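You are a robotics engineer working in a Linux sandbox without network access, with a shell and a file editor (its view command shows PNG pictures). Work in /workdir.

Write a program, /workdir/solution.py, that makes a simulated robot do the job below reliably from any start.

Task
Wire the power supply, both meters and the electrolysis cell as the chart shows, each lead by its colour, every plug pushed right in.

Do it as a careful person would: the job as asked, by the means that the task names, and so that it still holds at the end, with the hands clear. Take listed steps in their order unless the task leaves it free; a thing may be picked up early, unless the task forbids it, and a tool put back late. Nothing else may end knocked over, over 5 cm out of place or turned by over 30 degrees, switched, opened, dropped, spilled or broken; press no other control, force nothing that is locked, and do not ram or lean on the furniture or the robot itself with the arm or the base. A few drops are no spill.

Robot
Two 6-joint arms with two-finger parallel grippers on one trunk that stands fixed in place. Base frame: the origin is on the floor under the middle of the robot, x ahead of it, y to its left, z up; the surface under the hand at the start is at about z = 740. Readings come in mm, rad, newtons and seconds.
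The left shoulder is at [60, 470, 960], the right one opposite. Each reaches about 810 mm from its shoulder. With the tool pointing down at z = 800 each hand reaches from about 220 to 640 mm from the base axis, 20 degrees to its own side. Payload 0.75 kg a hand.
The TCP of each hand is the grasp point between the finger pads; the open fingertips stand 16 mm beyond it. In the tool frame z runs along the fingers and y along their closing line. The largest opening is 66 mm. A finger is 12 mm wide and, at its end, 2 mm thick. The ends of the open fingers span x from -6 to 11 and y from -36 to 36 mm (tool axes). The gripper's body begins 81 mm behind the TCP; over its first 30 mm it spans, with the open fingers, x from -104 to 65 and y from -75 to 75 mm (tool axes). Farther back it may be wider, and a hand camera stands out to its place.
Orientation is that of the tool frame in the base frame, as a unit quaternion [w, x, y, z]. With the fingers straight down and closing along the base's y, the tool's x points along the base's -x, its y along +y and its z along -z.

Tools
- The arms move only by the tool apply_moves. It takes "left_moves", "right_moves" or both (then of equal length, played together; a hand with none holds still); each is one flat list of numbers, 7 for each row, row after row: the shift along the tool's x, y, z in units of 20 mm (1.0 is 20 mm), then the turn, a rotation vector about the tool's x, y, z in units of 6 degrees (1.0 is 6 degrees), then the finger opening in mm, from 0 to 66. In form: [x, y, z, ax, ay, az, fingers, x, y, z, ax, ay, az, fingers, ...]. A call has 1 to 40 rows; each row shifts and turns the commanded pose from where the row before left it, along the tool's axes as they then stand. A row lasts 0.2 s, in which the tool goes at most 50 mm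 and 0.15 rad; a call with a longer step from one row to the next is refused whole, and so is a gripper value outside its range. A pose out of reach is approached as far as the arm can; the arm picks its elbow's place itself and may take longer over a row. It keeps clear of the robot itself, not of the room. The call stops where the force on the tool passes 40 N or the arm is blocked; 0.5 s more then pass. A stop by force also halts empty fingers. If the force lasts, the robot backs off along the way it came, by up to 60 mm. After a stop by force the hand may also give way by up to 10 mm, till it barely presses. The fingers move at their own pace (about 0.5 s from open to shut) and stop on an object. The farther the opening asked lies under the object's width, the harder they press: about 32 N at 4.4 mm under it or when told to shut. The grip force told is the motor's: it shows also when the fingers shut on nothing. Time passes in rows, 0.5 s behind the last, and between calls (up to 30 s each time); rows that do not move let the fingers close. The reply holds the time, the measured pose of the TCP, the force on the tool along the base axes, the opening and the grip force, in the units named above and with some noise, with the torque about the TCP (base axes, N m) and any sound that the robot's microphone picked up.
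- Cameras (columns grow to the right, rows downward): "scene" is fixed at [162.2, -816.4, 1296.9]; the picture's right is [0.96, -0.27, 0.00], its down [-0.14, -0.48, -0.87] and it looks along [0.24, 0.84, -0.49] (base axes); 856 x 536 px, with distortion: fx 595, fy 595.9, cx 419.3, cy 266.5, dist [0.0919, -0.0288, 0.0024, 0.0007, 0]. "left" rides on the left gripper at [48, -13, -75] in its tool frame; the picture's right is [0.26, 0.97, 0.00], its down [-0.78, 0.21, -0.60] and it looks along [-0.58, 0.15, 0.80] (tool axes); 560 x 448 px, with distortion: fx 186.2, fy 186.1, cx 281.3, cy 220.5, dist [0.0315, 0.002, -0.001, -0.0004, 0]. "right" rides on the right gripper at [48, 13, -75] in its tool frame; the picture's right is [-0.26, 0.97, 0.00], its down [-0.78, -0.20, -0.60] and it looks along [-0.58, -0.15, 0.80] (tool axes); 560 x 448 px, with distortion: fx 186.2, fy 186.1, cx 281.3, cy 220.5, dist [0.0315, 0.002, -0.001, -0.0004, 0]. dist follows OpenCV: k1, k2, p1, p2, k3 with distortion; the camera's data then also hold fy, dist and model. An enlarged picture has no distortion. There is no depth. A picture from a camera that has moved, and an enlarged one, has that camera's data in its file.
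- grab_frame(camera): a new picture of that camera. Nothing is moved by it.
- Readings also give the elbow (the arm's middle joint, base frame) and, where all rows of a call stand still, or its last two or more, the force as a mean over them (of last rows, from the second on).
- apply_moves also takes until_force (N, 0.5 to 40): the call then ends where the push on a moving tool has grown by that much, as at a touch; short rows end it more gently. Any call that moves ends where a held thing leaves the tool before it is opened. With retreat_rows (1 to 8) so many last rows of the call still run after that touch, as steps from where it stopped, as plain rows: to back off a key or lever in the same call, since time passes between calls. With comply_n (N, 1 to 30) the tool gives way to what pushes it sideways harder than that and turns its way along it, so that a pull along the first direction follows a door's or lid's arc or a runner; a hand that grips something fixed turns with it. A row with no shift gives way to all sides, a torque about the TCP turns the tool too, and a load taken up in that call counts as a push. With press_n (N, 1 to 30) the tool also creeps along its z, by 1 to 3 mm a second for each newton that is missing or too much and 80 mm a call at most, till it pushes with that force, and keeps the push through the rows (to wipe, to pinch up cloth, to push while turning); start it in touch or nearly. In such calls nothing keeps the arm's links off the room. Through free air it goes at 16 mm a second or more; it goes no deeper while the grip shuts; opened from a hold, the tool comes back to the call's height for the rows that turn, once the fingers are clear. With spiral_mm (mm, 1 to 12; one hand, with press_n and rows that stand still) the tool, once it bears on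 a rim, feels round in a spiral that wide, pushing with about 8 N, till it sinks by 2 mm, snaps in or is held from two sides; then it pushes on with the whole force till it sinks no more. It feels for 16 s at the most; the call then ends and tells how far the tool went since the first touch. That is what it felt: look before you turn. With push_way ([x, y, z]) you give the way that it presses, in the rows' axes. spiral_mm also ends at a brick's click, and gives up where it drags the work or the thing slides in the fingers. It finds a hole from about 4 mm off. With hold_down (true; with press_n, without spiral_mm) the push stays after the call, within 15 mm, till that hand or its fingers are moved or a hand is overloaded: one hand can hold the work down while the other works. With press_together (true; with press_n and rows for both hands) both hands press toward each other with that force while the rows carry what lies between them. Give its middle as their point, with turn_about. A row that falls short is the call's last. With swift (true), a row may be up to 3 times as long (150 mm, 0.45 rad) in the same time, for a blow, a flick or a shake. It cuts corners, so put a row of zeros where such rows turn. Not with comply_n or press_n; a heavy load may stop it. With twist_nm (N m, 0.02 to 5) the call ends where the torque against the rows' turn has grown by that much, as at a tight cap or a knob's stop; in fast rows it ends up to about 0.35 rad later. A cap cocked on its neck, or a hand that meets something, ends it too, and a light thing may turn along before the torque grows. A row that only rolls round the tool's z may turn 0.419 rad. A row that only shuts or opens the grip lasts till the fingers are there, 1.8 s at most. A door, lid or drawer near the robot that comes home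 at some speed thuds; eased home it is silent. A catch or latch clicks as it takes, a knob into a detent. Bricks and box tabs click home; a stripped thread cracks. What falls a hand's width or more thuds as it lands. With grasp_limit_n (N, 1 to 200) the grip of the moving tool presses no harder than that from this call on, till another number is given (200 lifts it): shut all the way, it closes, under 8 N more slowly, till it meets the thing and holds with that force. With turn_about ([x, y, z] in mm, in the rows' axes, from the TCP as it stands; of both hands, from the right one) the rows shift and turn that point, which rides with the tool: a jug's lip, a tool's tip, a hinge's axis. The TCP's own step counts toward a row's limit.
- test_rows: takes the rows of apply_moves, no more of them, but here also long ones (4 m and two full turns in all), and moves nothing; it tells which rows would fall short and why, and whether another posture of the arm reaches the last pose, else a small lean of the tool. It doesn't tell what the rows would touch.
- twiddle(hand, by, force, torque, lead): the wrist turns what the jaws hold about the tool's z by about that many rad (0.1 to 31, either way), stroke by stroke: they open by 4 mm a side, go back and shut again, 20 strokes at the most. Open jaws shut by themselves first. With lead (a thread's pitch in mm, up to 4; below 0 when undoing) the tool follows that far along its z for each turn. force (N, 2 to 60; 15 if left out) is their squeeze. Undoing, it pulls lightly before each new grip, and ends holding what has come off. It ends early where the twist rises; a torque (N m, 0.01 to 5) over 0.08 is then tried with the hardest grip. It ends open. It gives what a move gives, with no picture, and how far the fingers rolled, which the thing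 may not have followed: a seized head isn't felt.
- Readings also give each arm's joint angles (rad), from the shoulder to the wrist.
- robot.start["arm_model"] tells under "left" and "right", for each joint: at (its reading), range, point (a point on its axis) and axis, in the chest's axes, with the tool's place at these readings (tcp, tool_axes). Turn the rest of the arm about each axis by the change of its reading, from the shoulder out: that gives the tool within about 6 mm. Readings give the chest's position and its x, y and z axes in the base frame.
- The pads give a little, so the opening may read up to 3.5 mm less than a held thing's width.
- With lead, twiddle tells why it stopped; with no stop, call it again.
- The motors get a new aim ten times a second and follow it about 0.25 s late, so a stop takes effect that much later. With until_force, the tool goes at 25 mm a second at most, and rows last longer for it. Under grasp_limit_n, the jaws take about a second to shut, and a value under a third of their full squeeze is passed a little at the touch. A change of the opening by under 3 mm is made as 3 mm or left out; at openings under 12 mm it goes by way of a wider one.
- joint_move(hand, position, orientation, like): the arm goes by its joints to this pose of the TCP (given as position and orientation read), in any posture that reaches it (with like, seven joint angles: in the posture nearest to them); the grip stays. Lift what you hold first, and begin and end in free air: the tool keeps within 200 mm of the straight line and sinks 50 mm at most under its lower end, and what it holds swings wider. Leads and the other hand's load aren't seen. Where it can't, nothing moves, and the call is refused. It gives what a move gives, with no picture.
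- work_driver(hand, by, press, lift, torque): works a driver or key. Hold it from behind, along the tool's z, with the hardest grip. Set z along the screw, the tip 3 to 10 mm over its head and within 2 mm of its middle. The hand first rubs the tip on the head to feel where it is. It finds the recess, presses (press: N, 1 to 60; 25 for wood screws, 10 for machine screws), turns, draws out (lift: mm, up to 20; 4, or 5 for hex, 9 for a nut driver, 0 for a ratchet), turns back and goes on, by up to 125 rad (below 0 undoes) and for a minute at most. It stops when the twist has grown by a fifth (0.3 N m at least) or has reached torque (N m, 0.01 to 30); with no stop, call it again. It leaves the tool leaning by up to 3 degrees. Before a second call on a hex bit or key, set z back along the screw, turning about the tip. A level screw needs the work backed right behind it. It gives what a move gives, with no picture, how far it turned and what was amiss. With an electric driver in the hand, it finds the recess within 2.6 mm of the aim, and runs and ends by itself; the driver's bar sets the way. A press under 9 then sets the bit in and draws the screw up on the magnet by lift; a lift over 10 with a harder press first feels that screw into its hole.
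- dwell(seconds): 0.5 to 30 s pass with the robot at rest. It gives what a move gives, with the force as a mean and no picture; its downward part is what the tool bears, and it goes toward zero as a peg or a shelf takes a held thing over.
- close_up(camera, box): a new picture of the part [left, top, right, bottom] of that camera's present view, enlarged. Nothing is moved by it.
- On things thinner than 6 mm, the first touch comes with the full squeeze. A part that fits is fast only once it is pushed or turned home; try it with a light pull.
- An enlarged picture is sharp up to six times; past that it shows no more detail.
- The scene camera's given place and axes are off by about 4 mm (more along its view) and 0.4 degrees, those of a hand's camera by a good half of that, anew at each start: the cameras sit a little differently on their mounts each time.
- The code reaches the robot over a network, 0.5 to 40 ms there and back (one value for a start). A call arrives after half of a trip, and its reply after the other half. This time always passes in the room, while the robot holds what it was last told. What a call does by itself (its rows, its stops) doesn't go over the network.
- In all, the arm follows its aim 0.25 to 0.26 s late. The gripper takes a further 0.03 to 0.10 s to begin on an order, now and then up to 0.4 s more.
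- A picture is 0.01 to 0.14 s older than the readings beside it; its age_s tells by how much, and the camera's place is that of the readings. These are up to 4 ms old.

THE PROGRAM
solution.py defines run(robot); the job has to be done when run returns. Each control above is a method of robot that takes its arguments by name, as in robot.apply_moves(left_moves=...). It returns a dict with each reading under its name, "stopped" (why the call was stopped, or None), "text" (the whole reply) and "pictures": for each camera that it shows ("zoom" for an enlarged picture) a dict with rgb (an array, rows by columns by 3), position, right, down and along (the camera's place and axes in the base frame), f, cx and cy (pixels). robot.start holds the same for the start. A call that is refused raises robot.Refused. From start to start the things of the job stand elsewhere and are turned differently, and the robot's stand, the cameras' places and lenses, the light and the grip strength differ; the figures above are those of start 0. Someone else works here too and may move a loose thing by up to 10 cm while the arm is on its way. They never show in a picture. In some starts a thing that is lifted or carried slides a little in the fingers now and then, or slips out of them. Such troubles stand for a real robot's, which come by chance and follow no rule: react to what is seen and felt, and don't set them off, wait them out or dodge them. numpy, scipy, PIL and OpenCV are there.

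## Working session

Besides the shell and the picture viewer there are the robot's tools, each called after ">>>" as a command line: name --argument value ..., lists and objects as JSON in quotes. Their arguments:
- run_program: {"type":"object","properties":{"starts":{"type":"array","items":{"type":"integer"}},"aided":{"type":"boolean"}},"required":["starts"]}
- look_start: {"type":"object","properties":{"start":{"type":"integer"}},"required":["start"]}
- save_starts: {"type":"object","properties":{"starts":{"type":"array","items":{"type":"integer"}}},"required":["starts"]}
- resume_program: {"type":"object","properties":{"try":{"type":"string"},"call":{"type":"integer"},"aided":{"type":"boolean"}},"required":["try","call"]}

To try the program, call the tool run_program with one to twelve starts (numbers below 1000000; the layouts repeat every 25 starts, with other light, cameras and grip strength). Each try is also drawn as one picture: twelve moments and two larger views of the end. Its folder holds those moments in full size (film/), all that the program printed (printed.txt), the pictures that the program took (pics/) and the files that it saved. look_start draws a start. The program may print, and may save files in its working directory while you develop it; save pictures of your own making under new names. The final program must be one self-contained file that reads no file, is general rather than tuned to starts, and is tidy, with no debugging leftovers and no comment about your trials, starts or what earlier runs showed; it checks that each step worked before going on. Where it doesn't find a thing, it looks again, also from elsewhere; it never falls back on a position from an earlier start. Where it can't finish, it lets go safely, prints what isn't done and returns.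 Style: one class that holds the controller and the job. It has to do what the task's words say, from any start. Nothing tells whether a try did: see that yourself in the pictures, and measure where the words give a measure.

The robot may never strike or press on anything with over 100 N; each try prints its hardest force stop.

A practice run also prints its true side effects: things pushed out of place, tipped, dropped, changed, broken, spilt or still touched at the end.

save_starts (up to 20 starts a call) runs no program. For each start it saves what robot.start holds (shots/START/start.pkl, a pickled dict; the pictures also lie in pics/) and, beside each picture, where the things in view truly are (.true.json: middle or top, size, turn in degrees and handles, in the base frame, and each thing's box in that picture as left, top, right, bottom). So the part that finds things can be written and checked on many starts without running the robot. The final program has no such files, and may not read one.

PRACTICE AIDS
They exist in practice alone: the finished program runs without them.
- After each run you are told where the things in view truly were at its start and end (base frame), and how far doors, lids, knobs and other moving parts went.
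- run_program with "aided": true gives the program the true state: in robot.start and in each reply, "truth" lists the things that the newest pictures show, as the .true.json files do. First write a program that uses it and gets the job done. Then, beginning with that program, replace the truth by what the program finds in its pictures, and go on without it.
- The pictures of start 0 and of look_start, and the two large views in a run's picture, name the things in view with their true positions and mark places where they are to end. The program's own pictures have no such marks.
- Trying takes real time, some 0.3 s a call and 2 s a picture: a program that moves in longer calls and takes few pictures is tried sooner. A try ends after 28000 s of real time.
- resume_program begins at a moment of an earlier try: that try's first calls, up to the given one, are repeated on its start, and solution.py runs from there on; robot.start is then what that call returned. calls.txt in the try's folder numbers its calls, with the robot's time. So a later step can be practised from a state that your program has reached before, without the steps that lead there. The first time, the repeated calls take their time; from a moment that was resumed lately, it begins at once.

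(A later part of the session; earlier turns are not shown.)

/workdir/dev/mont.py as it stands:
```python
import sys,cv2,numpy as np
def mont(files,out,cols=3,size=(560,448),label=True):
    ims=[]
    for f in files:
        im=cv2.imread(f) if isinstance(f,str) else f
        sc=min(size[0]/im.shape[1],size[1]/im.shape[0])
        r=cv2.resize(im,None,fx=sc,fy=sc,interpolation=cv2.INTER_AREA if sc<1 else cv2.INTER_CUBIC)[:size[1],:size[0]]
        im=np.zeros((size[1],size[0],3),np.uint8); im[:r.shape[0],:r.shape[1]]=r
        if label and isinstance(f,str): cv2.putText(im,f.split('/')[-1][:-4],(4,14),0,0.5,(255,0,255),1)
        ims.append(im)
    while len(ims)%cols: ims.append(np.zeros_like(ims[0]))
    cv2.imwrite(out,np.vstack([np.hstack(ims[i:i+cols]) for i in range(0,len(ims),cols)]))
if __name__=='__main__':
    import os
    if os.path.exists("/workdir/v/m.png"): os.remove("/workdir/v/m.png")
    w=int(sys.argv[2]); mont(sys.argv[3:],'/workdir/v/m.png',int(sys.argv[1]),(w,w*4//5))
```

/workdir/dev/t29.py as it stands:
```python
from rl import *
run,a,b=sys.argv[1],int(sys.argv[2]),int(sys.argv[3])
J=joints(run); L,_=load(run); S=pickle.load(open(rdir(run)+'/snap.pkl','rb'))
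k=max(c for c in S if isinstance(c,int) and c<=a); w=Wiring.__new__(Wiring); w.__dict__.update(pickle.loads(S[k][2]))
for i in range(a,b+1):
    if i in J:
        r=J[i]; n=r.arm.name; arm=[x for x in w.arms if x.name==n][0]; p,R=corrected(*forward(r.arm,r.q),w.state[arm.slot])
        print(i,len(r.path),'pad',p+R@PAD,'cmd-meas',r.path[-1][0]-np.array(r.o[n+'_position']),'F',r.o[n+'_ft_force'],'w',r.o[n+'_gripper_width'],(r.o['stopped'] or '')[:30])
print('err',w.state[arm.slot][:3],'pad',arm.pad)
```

```bash
cd /workdir/dev; python3 t29.py 024s16 180 189; python3 t29.py 024s16 990 998; python3 t29.py 024s16 57 67; cat hv.py; cat rl.py | head -40
```

```text
180 9 pad [ 403.5 -285.2  761.8] cmd-meas [ 0.1 -0.1 -2.1] F [-2.5, -1.2, 2.3] w 3.6 
181 3 pad [ 403.9 -284.   762. ] cmd-meas [-0.3 -1.2 -2.3] F [-1.3, -0.1, 1.6] w 17.7 
182 1 pad [ 404.5 -286.   759.8] cmd-meas [-4.7 -2.5 -4.8] F [0.0, 0.8, 1.5] w 17.7 
183 1 pad [ 403.3 -286.4  756.6] cmd-meas [-5.9 -1.2 -4.6] F [-0.4, -0.5, 2.4] w 17.7 
184 1 pad [ 402.2 -285.5  753.4] cmd-meas [-5.9 -2.2 -4.4] F [0.9, 0.9, 1.0] w 17.7 
185 1 pad [ 401.4 -285.8  750.8] cmd-meas [-4.7 -3.7 -4.8] F [-0.2, 0.0, 1.4] w 17.7 
186 1 pad [ 400.9 -285.7  747.2] cmd-meas [-4.  -4.2 -4.2] F [0.9, 0.2, 1.1] w 17.7 
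187 1 pad [ 399.6 -286.8  743.9] cmd-meas [ 0.6 -1.7 -2.3] F [-3.8, -2.4, 5.0] w 17.7 
188 1 pad [ 399.8 -286.4  743.7] cmd-meas [ 1.9 -1.8 -5.1] F [-14.5, -7.0, 18.4] w 18.6 
189 1 pad [ 399.7 -286.4  743.7] cmd-meas [ 3.5 -1.9 -8.1] F [-6.5, -3.0, 11.3] w 18.6 stopped in row 1 (right hand):
err [ 1.5 -0.2 -2.1] pad [ 1.7  0.9 10.2]
990 1 pad [394.2 258.6 763.8] cmd-meas [-4.5 -0.1 -9.9] F [1.0, -0.6, 2.2] w 21.5 
991 1 pad [392.5 259.3 761.1] cmd-meas [ -4.2   0.3 -10.2] F [0.8, -0.2, 2.3] w 21.5 
992 1 pad [392.1 259.7 757.4] cmd-meas [-4.2  0.7 -9.5] F [0.0, -0.5, 2.5] w 21.5 
993 1 pad [391.7 260.3 754. ] cmd-meas [-4.   0.8 -9. ] F [0.9, -1.1, 1.8] w 21.5 
994 1 pad [391.4 260.5 751.6] cmd-meas [-3.7  0.7 -9.6] F [1.5, -0.7, 2.9] w 21.5 
995 1 pad [390.4 261.5 747.6] cmd-meas [-1.1 -1.4 -7.8] F [-1.3, 1.4, 2.5] w 21.5 
996 1 pad [389.9 262.1 744. ] cmd-meas [ 0.3 -2.7 -7.2] F [-2.7, 0.5, 3.8] w 21.5 
997 1 pad [390.3 261.4 743.7] cmd-meas [ 1.3 -3.  -9.9] F [-14.2, 8.1, 21.6] w 23.2 
998 1 pad [390.  261.5 743.7] cmd-meas [  3.5  -2.5 -12.9] F [-4.8, 1.1, 7.1] w 22.4 stopped in row 1 (left hand): 
err [-2.7 13.6 -2.5] pad [ 2.1 -2.  11.8]
57 1 pad [378.8 -45.7 768.4] cmd-meas [-5.6  0.2 -5. ] F [-0.6, 0.9, 2.1] w 22.8 
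58 1 pad [377.7 -47.3 765.4] cmd-meas [-5.9  0.7 -5. ] F [0.4, 0.7, 2.2] w 22.8 
59 1 pad [375.5 -47.  762.4] cmd-meas [-4.7  0.1 -5. ] F [-0.3, 0.8, 1.8] w 22.8 
60 1 pad [375.8 -46.8 759.7] cmd-meas [-2.4 -1.9 -5.3] F [0.5, 0.7, 2.4] w 22.8 
61 1 pad [376.4 -47.4 755.9] cmd-meas [-2.6 -1.8 -4.5] F [0.5, 0.5, 2.1] w 22.8 
62 1 pad [376.4 -48.  753. ] cmd-meas [-2.7 -1.3 -4.6] F [0.2, 0.9, 3.0] w 22.8 
63 1 pad [376.  -48.9 749.8] cmd-meas [-1.7  0.8 -3.5] F [-1.7, -3.4, 1.4] w 22.8 
64 1 pad [375.4 -50.  744.8] cmd-meas [-1.   2.7 -1.5] F [-3.4, -4.0, 2.2] w 22.8 
65 1 pad [375.9 -47.8 744.6] cmd-meas [-0.8  2.3 -4.3] F [-6.8, -9.8, 10.6] w 21.9 
66 1 pad [376.1 -47.3 744.6] cmd-meas [-0.7  1.8 -7.3] F [-10.3, -14.6, 16.1] w 20.7 
67 1 pad [376.1 -47.5 744.7] cmd-meas [-0.7  2.  -2.5] F [-7.0, -9.0, 10.8] w 21.3 
err [ 1.2 -0.6 -2. ] pad [ 2.5  0.  12.5]
# replay of logged photos: for call,kind,args,w,arm,view,truth in photos(run,kinds)
import sys; sys.path[:0]=['/workdir/dev']
from rl import *
class One:
    def __init__(s,pic): s.pic=pic
    def close_up(s,**k): return {'pictures':{'zoom':s.pic}}
def photos(run,kinds,only=None):
    L,F=load(run); S=pickle.load(open(rdir(run)+'/snap.pkl','rb'))
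    for c,(an,fr,blob,rd) in S.items():
        if not isinstance(c,int) or not fr or fr[0][0] not in kinds or c not in F or (only and c not in only): continue
        w=Wiring.__new__(Wiring); w.__dict__.update(pickle.loads(blob)); w.reading=rd
        pic=dict(L[c][2]['pictures']['zoom']); pic['rgb']=cv2.imread(F[c])[...,::-1]; w.robot=One(pic)
        arm=[a for a in w.arms if a.name==an][0]
        yield c,fr[0][0],fr[0][1],w,arm,w.photo(arm,[0]*4),L[c][2].get('truth') or []
def tplugs(T,colour): return [(np.array(t['centre'],float),level(np.radians(t['yaw']+90)),t['tilt']-90) for t in T if t['name']==colour+' plug']
def runs(*pre): return [os.path.basename(d).replace('_start','s') for p in pre for d in sorted(glob.glob(f'/workdir/runs/{p}_*'))]
import sys,pickle,glob,os; sys.path[:0]=['/workdir','/workdir/dev']
import numpy as np, cv2, sol
from sol import *
np.set_printoptions(precision=1, suppress=True, linewidth=220)
def rdir(run):
    a,*b=run.split('s'); return sorted(glob.glob(f'/workdir/runs/{a}_start'+(b[0] if b else '*')))[0]
def load(run):
    d=rdir(run); L=pickle.load(open(d+'/log.pkl','rb')); F=sorted(glob.glob(d+'/pics/*_zoom.png'),key=lambda f:int(os.path.basename(f).split('_')[0]))
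    return L,dict(zip([i for i,(n,k,o) in enumerate(L) if n=='close_up'],F))
class Fake:
    def __init__(s,L):
        s.start=L[0][2]
        for p in s.start['pictures'].values(): p['rgb']=np.zeros((448,560,3),np.uint8)
def joints(run):
    L,_=load(run); w=Wiring(Fake(L)); out={}
    for i,(n,k,o) in enumerate(L):
        if n!='apply_moves': continue
        w.reading=o
        for a in w.arms:
            if a.name+'_moves' in k:
                p,R=a.command; path=[]
                q=inverse(a,w.read_pose(a.name),np.array(o[a.name+'_joint angles'])[JOINTS])
                for r in np.array(k[a.name+'_moves']).reshape(-1,7): p=p+R@r[:3]*20; R=R@rotation(np.radians(r[3:6]*6)); path.append((p,R))
                a.command=w.read_pose(a.name) if o['stopped'] else (p,R)
                out[i]=Record(arm=a,q=q,dq=q-a.joints,e=inverse(a,a.command,q)-q,path=path,o=o,J=forward(a,q)[2]); a.joints=q
    return out
if __name__=='__main__':
    from mont import mont
    if os.path.exists('/workdir/v/m.png'): os.remove('/workdir/v/m.png')
    L,F=load(sys.argv[1]); W=int(sys.argv[3]); ims=[]
    for c in sys.argv[4:]:
        im=cv2.imread(F[int(c)]); cv2.putText(im,c,(4,24),0,0.8,(255,0,255),2); ims.append(im)
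    mont(ims,'/workdir/v/m.png',int(sys.argv[2]),(W,W*4//5))
```

```bash
cd /workdir; grep -v "play tip\|sight_sockets\|set_grip\|sight_held\|survey_from\|TEXT" runs/024_start10/log.txt | cut -c1-210 | head -90; ls runs/024_start10/ runs/024_start10/film
```

```text
[32 49s] search black calls 6 [ 385.  -205.   745.9] h-10.6 p-0.0 true [387.0, -201.0, 746.0] h-9 p0 | [443.9 187.8 746.1] h-12.1 p0.2 true [450.0, 183.0, 746.0] h-9 p0
[34 52s] search green calls 2 [ 429.1 -123.8  745.9] h-17.0 p-0.2 true [429.0, -120.0, 746.0] h-16 p0 | [465.1 -18.3 745.9] h-16.6 p-0.2 true [464.0, -16.0, 746.0] h-16 p0
[36 56s] search blue calls 2 [ 460.3 -273.5  745.9] h-15.6 p-0.2 true [460.0, -269.0, 746.0] h-15 p0 | [ 434.1 -372.1  745.9] h-15.2 p-0.2 true [435.0, -366.0, 746.0] h-15 p0
[39 64s] search yellow calls 3 [452.   40.4 746. ] h15.4 p-0.1 true [456.0, 39.0, 746.0] h16 p-2 | [441.  134.7 746. ] h5.8 p-0.1 true [443.0, 136.0, 746.0] h10 p0
[43 70s] search red calls 4 [458.8 269.7 745.9] h-1.8 p-0.3 true [461.0, 270.0, 746.0] h-2 p0 | [462.7 368.1 745.9] h-1.0 p-0.3 true [465.0, 370.0, 746.0] h-2 p0
[43 70s] plan_relay ('cell', 3) right (25, 0, 0, 0) from [ 460.3 -273.5  745.9] h-15.6 p-0.2 to [ 445.4 -188.7  746. ] h0.0 p0.0
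[46 81s] sight_loose blue [ 461.5 -271.7  746.3] h-15.4 p0.3 true [460.0, -269.0, 746.0] h-15 p0 
[62 99s] take right blue (25, 0, 0, 0) width 10.6 grip 28.2
[70 114s] search blue calls 4 [ 434.6 -368.7  745.9] h-29.8 p-0.2 true [434.0, -365.0, 746.0] h-29 p0 | [ 447.  -191.1  745.9] h1.4 p-0.1 true [446.0, -188.0, 746.0] h2 p0
[72 118s] search green calls 2 [465.2 -18.6 745.9] h-16.9 p-0.2 true [464.0, -16.0, 746.0] h-16 p0 | [ 429.3 -124.1  745.9] h-16.5 p-0.2 true [429.0, -120.0, 746.0] h-16 p0
[76 127s] sight_loose green [ 427.8 -122.6  745.6] h-17.9 p-0.4 true [429.0, -120.0, 746.0] h-16 p0 
[92 144s] take right green (20, 0, 0, 0) width 10.7 grip 29.7
[112 161s] enter green ('voltmeter', 0) roll 0 tip [ 4.2 -0.2 -0.3]
[120 172s] push ('voltmeter', 0) calls 8 snapped True
[125 179s] sight_plugged green ('voltmeter', 0) depth 16.5 true [524.0, -261.0, 775.0] h0 p0
[168 270s] search green calls 43 [471.9 -11.7 746. ] h41.4 p-0.1 true [474.0, -3.0, 746.0] h44 p0
[170 274s] search red calls 2 [455.8 272.9 745.9] h-3.7 p-0.2 true [461.0, 270.0, 746.0] h-2 p0 | [459.9 370.5 745.9] h-1.3 p-0.3 true [465.0, 370.0, 746.0] h-2 p0
[174 282s] sight_loose red [464.2 370.5 745.7] h-2.6 p-0.3 true [465.0, 370.0, 746.0] h-2 p0 
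[191 300s] take left red (15, 0, 0, 0) width 10.6 grip 29.6
[211 317s] enter red ('supply', 1) roll 0 tip [ 3.9 -0.3  0. ]
[216 324s] push ('supply', 1) calls 5 snapped True
[221 330s] sight_plugged red ('supply', 1) depth 14.1 true [519.0, 236.0, 775.0] h2 p1
[223 333s] search red calls 2 [461.9 267.9 745.9] h51.0 p-0.1 true [461.0, 266.0, 746.0] h52 p0
[227 343s] sight_loose red [467.6 270.1 745.9] h51.8 p-0.2 true [461.0, 266.0, 746.0] h52 p0 
[245 362s] take left red (25, 0, 0, 0) width 10.6 grip 28.9
[265 380s] enter red ('ammeter', 0) roll 0 tip [ 3.9 -0.1 -0.9]
[276 396s] push ('ammeter', 0) calls 11 snapped True
[281 402s] sight_plugged red ('ammeter', 0) depth 15.6 true [525.0, 104.0, 775.0] h0 p0
[287 416s] search black calls 6 [432.7 177.2 746. ] h-0.0 p-0.1 true [436.0, 175.0, 746.0] h2 p0 | [ 384.5 -206.3  746. ] h-11.3 p-0.0 true [387.0, -201.0, 746.0] h-9 p0
[291 424s] sight_loose black [438.8 176.9 746.2] h0.5 p0.3 true [436.0, 175.0, 746.0] h2 p0 
[306 441s] take left black (25, 0, 0, 0) width 10.6 grip 28.5
[326 458s] enter black ('supply', 0) roll 0 tip [ 4.5  0.2 -0.3]
[332 466s] push ('supply', 0) calls 6 snapped True
[337 472s] sight_plugged black ('supply', 0) depth 16.3 true [518.0, 280.0, 775.0] h2 p0
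[342 482s] search black calls 5 [ 384.2 -211.2  745.9] h-15.5 p-0.0 true [386.0, -206.0, 746.0] h-13 p0
[346 490s] sight_loose black [ 381.5 -205.8  746. ] h-14.4 p-0.0 true [386.0, -206.0, 746.0] h-13 p0 
[360 506s] take right black (25, 0, 0, 0) width 10.6 grip 29.6
[380 523s] enter black ('cell', 2) roll 0 tip [ 3.5  1.4 -0.3]
[387 533s] push ('cell', 2) calls 7 snapped True
[392 539s] sight_plugged black ('cell', 2) depth 15.1 true [524.0, -129.0, 775.0] h0 p1
[435 629s] search green calls 43 [474.   -6.2 746. ] h43.0 p0.0 true [474.0, -3.0, 746.0] h45 p0
[440 641s] sight_loose green [478.5  -2.  746.1] h44.9 p0.2 true [474.0, -3.0, 746.0] h45 p0 
[455 658s] take right green (25, 0, 0, 0) width 10.6 grip 30.5
[475 675s] enter green ('cell', 1) roll 0 tip [3.4 0.1 0.2]
[482 685s] push ('cell', 1) calls 7 snapped True
[487 691s] sight_plugged green ('cell', 1) depth 15.9 true [524.0, -78.0, 775.0] h1 p0
[489 695s] search blue calls 2 [ 461.3 -191.1  745.9] h-34.0 p-0.1 true [460.0, -187.0, 746.0] h-34 p0 | [ 393.8 -308.3  745.8] h-49.8 p-0.1 true [392.0, -305.0, 746.0] h-50 p0
[493 704s] sight_loose blue [ 389.7 -307.   745.7] h-50.2 p-0.3 true [392.0, -305.0, 746.0] h-50 p0 OVERLAIN
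[493 704s] plan_relay ('voltmeter', 1) right (25, 0, 0, 0) from [ 389.7 -307.   745.7] h-50.2 p-0.3 to [ 404.3 -337.   746. ] h0.0 p0.0
[495 709s] sight_loose blue [ 387.7 -306.   745.7] h-50.5 p-0.3 true [392.0, -305.0, 746.0] h-50 p0 
[511 726s] take right blue (25, 0, 0, 0) width 10.6 grip 28.6
[517 738s] search blue calls 2 [ 462.7 -190.   745.9] h-28.6 p-0.2 true [464.0, -183.0, 746.0] h-28 p0 | [ 405.3 -341.   745.9] h-41.3 p-0.3 true [407.0, -336.0, 746.0] h-41 p0
[521 745s] sight_loose blue [ 461.2 -185.7  745.6] h-28.9 p-0.6 true [464.0, -183.0, 746.0] h-28 p0 
[536 762s] take right blue (25, 0, 0, 0) width 10.6 grip 30.7
[557 780s] enter blue ('cell', 3) roll 0 tip [5.  0.3 0.1]
[563 788s] push ('cell', 3) calls 6 snapped True
[568 794s] sight_plugged blue ('cell', 3) depth 16.1 true [525.0, -170.0, 775.0] h0 p0
[570 798s] search blue calls 2 [ 398.6 -318.   745.8] h-47.9 p0.0 true [397.0, -312.0, 746.0] h-47 p0
[574 806s] sight_loose blue [ 393.3 -314.   745.7] h-47.9 p-0.3 true [397.0, -312.0, 746.0] h-47 p0 
[590 824s] take right blue (20, 0, 0, 0) width 10.6 grip 29.9
[610 841s] enter blue ('voltmeter', 1) roll 0 tip [ 4.7 -0.  -0.4]
[616 850s] push ('voltmeter', 1) calls 6 snapped True
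[621 856s] sight_plugged blue ('voltmeter', 1) depth 16.5 true [525.0, -310.0, 775.0] h0 p0
[624 863s] search yellow calls 3 [499.2 -45.6 746. ] h65.7 p0.0 true [500.0, -47.0, 752.0] h52 p-24 | [430.7  88.3 745.9] h46.3 p-0.1 true [432.0, 87.0, 746.0] h46 p0
[624 863s] plan_relay ('cell', 0) right (25, 0, -16, 0) from [499.2 -45.6 746. ] h65.7 p0.0 to [445.8 -15.6 746. ] h0.0 p0.0
[629] TROUBLE the yellow plug isn't where it was
[672 975s] search yellow calls 43 [431.4  88.7 746. ] h44.6 p0.0 true [432.0, 87.0, 746.0] h46 p0
[676 985s] sight_loose yellow [439.5  91.6 746.1] h45.7 p0.1 true [432.0, 87.0, 746.0] h46 p0 
[690] TROUBLE something is in the fingers' way at the yellow plug
[699 1020s] search yellow calls 9 [440.9  68.8 745.9] h51.0 p-0.3 true [441.0, 76.0, 746.0] h54 p0 | [437.9  80.9 746. ] h55.6 p0.0 true [441.0, 76.0, 746.0] h54 p0
[699 1020s] plan_relay ('cell', 0) left (25, 0, 0, 7) from [440.9  68.8 745.9] h51.0 p-0.3 to [445.8  13.9 746. ] h0.0 p0.0
[704 1034s] sight_loose yellow [446.5  81.1 746.3] h53.1 p0.3 true [441.0, 76.0, 746.0] h54 p0 
[720 1051s] take left yellow (25, 0, 0, 7) width 10.7 grip 28.1
[731 1074s] search yellow calls 7 [437.3  19.4 746. ] h27.0 p-0.1 true [442.0, 15.0, 746.0] h25 p0 | [441.7   7.7 745.9] h23.6 p-0.1 true [442.0, 15.0, 746.0] h25 p0
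[731 1074s] plan_relay ('ammeter', 1) left (25, 0, 0, 7) from [437.3  19.4 746. ] h27.0 p-0.1 to [427.8  49.4 746. ] h0.0 p0.0
[734 1086s] sight_loose yellow [448.   18.3 745.9] h24.6 p-0.3 true [442.0, 15.0, 746.0] h25 p0 
[747 1102s] take left yellow (25, 0, 0, 7) width 10.7 grip 28.5
[758 1123s] search yellow calls 7 [418.2  54.8 746. ] h37.8 p-0.1 true [421.0, 51.0, 746.0] h36 p-1 | [422.5  44.2 745.9] h32.8 p-0.4 true [421.0, 51.0, 746.0] h36 p-1
[762 1131s] sight_loose yellow [422.6  49.5 745.8] h35.7 p-0.5 true [421.0, 51.0, 746.0] h36 p-1 
[777 1148s] take right yellow (25, 0, 0, 0) width 10.7 grip 28.2
[887] TROUBLE the yellow plug didn't find its socket
[902 1273s] search yellow calls 10 [420.6  56.3 746. ] h44.4 p0.0 true [424.0, 51.0, 746.0] h43 p0 | [426.7  42.9 745.9] h40.7 p-0.1 true [424.0, 51.0, 746.0] h43 p0
[902 1273s] plan_relay ('cell', 0) left (25, 0, 0, 7) from [426.7  42.9 745.9] h40.7 p-0.1 to [446.9  12.9 746. ] h0.0 p0.0
[907 1286s] sight_loose yellow [430.5  55.1 746.3] h42.4 p0.3 true [424.0, 51.0, 746.0] h43 p0 
[923 1304s] take left yellow (25, 0, 0, 7) width 10.6 grip 28.8
[934 1325s] search yellow calls 7 [441.5  18.5 746. ] h19.4 p-0.1 true [446.0, 14.0, 746.0] h17 p0 | [448.5   6.4 745.9] h16.5 p-0.3 true [446.0, 14.0, 746.0] h17 p0
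[939 1338s] sight_loose yellow [452.5  16.1 745.8] h16.8 p-0.4 true [446.0, 14.0, 746.0] h17 p0 
[953 1355s] take left yellow (25, 0, 0, 0) width 10.6 grip 28.8
[974 1372s] enter yellow ('ammeter', 1) roll 0 tip [ 4.4 -0.2 -0.5]
[984 1387s] push ('ammeter', 1) calls 10 snapped True
runs/024_start10/:
calls.txt
film
film.png
log.pkl
log.txt
pics
printed.txt
snap.pkl
solution.py

runs/024_start10/film:
00_0s.png
01_49s.png
02_114s.png
03_182s.png
04_294s.png
05_454s.png
06_700s.png
07_863s.png
08_1070s.png
09_1317s.png
10_1713s.png
11_2015s.png
```

```bash
cd /workdir/dev; python3 rl2.py 3 520 024s10:39,72,168,435,623,629; cat rl2.py | head -20
```

```text
# montage over runs: rl2.py COLS W run:call,call ...
import sys; sys.path[:0]=['/workdir/dev']
from rl import *
from mont import mont
ims=[]
for a in sys.argv[3:]:
    run,cs=a.split(':'); L,F=load(run)
    for c in cs.split(','):
        c=max(k for k in F if k<=int(c)); im=cv2.imread(F[c]); im=(255*(im/255.)**0.7).astype(np.uint8); cv2.putText(im,f'{run[-2:]}:{c}',(4,28),0,1,(255,0,255),2); ims.append(im)
W=int(sys.argv[2]); mont(ims,'/workdir/v/m.png',int(sys.argv[1]),(W,W*4//5))
```

View /workdir/v/m.png

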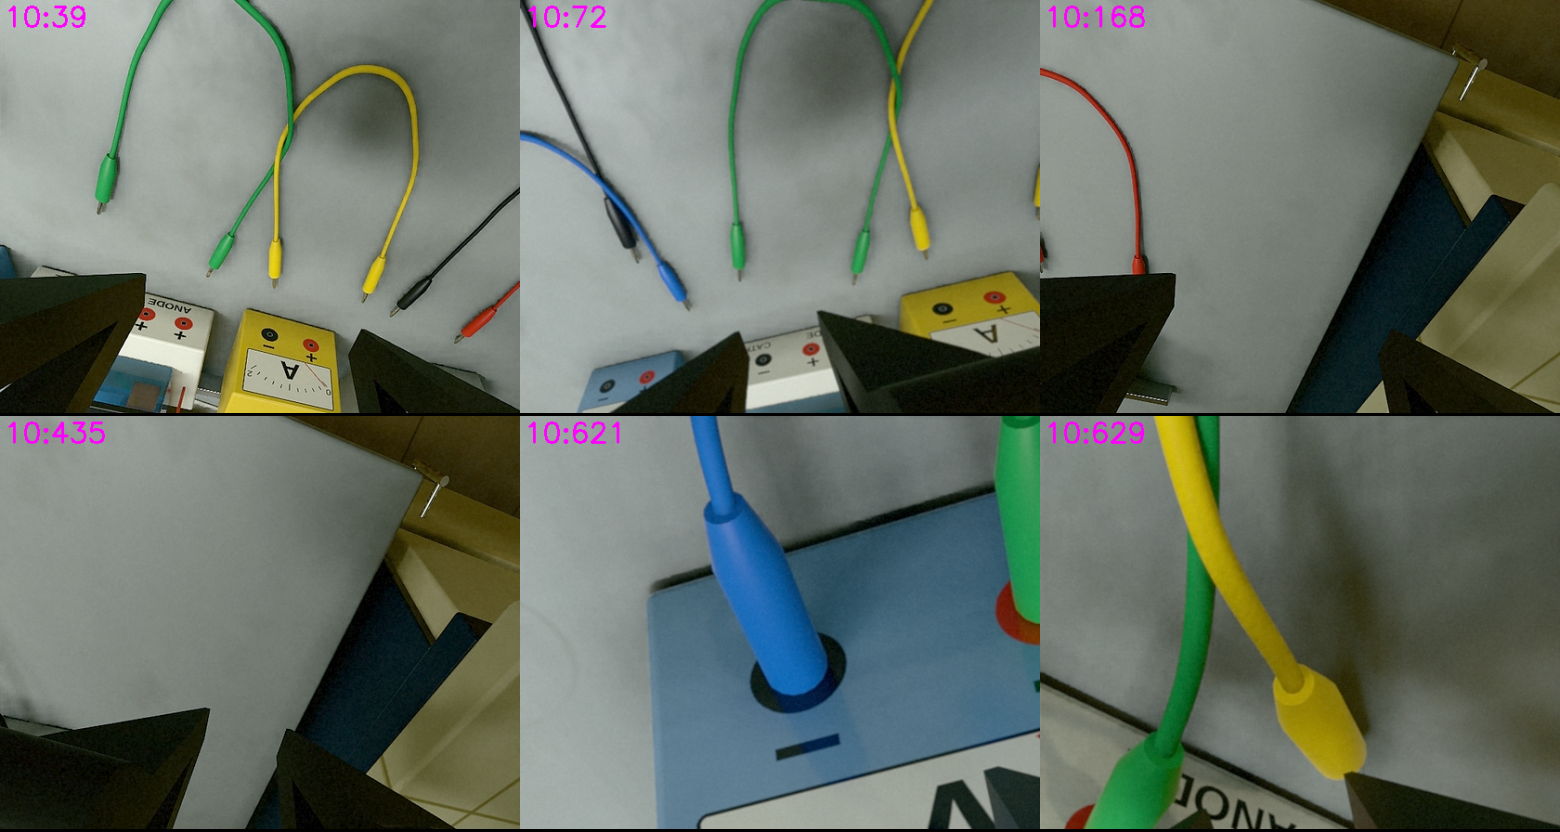

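```bash
cd /workdir; grep -v "play tip\|sight_sockets\|set_grip\|sight_held\|survey_from\|TEXT" runs/024_start10/log.txt | cut -c1-210 | sed -n 91,140p; cd dev;  python3 rl2.py 3 520 024s10:995,1000,1030,1060,1100,1200
```

```text
[989 1393s] sight_plugged yellow ('ammeter', 1) depth 16.4 true [525.0, 57.0, 775.0] h0 p0
[1031 1479s] search yellow calls 42 [488.5 -41.2 746. ] h70.3 p0.0 true [489.0, -46.0, 752.0] h58 p-25
[1036] TROUBLE the yellow plug isn't where it was
[1077 1578s] search yellow calls 41 [466.7 -82.7 746. ] h39.3 p0.1 true [489.0, -46.0, 752.0] h58 p-25
[1082 1589s] sight_loose yellow [475.  -79.6 746. ] h40.3 p0.1 true [489.0, -46.0, 752.0] h58 p-25 OVERLAIN
[1082 1589s] plan_relay ('cell', 0) right (25, 0, 0, 0) from [475.  -79.6 746. ] h40.3 p0.1 to [447.  -49.6 746. ] h0.0 p0.0
[1084 1594s] sight_loose yellow [477.2 -77.6 746. ] h40.8 p0.1 true [489.0, -46.0, 752.0] h58 p-25 OVERLAIN
[1098] TROUBLE the fingers didn't close on the plug alone
[1102 1617s] search yellow calls 2 [502.4 -65.5 745.9] h51.7 p-0.0 true [498.0, -61.0, 748.0] h46 p-14
[1102 1617s] plan_relay ('cell', 0) right (38, -25, 0, 7) from [502.4 -65.5 745.9] h51.7 p-0.0 to [447.  -35.5 746. ] h0.0 p0.0
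[1104 1626s] sight_loose yellow [504.  -59.7 746. ] h53.0 p-0.3 true [498.0, -61.0, 748.0] h46 p-14 
[1120] TROUBLE something is in the fingers' way at the yellow plug
[1122 1649s] search yellow calls 2 [504.7 -65.6 745.9] h47.3 p-0.0 true [500.0, -61.0, 748.0] h43 p-13
[1122 1649s] plan_relay ('cell', 0) right (38, -25, 0, -6) from [504.7 -65.6 745.9] h47.3 p-0.0 to [447.  -35.6 746. ] h0.0 p0.0
[1124 1662s] sight_loose yellow [505.1 -60.3 746.1] h49.6 p-0.3 true [500.0, -61.0, 748.0] h43 p-13 OVERLAIN
[1142] TROUBLE something is in the fingers' way at the yellow plug
[1144 1686s] search yellow calls 2 [505.5 -66.9 745.9] h44.5 p-0.1 true [502.0, -62.0, 748.0] h40 p-11
[1144 1686s] plan_relay ('cell', 0) right (38, -25, 0, 0) from [505.5 -66.9 745.9] h44.5 p-0.1 to [447.  -36.9 746. ] h0.0 p0.0
[1146 1698s] sight_loose yellow [504.3 -64.4 745.9] h44.2 p-0.5 true [502.0, -62.0, 748.0] h40 p-11 OVERLAIN
[1163] TROUBLE something is in the fingers' way at the yellow plug
[1165 1721s] search yellow calls 2 [504.8 -65.8 745.9] h45.7 p-0.1 true [501.0, -61.0, 748.0] h41 p-11
[1169 1728s] sight_loose yellow [507.  -63.7 746.1] h43.6 p0.1 true [501.0, -61.0, 748.0] h41 p-11 
   STOPPED 1176 stopped in row 1 (right hand): the force on the tool passed its limit at 40
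[1176] TROUBLE the right arm was stopped
[1219 1825s] search yellow calls 41 [504.6 -55.3 746. ] h41.3 p-0.0 true [500.0, -53.0, 748.0] h39 p-15
[1219 1825s] plan_relay ('cell', 0) right (38, -25, 0, 7) from [504.6 -55.3 746. ] h41.3 p-0.0 to [447.  -25.3 746. ] h0.0 p0.0
[1222 1841s] sight_loose yellow [504.5 -53.8 746. ] h47.4 p-0.3 true [500.0, -53.0, 748.0] h39 p-15 OVERLAIN
[1238] TROUBLE something is in the fingers' way at the yellow plug
[1279 1945s] search yellow calls 41 [504.7 -62.8 746. ] h40.0 p-0.0 true [501.0, -59.0, 749.0] h33 p-17
[1279 1945s] plan_relay ('cell', 0) right (38, -25, 0, -6) from [504.7 -62.8 746. ] h40.0 p-0.0 to [447.  -32.8 746. ] h0.0 p0.0
[1282 1959s] sight_loose yellow [502.1 -63.3 746. ] h41.4 p-0.2 true [501.0, -59.0, 749.0] h33 p-17 OVERLAIN
[1300] TROUBLE something is in the fingers' way at the yellow plug
[1302 1982s] search yellow calls 2 [504.7 -64.9 746. ] h41.7 p0.0 true [501.0, -61.0, 748.0] h33 p-15
[1302 1982s] plan_relay ('cell', 0) right (38, -25, 0, 0) from [504.7 -64.9 746. ] h41.7 p0.0 to [447.  -34.9 746. ] h0.0 p0.0
[1304 1995s] sight_loose yellow [500.4 -65.2 746.1] h41.2 p-0.0 true [501.0, -61.0, 748.0] h33 p-15 OVERLAIN
[1322] TROUBLE something is in the fingers' way at the yellow plug
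Traceback (most recent call last):
  File "solution.py", line 1408, in g
    try: r=f(w,*a,**k)
           ~^^^^^^^^^^
  File "solution.py", line 1318, in wire_next
    self.wire(pairs[socket], socket)
    ~~~~~~~~~^^^^^^^^^^^^^^^^^^^^^^^
  File "solution.py", line 1290, in wire
    return self.relay(plug, socket)
           ~~~~~~~~~~^^^^^^^^^^^^^^
  File "solution.py", line 1279, in relay
    self.take(arm, colour, seen, grasp)
    ~~~~~~~~~^^^^^^^^^^^^^^^^^^^^^^^^^^
  File "solution.py", line 1408, in g
```

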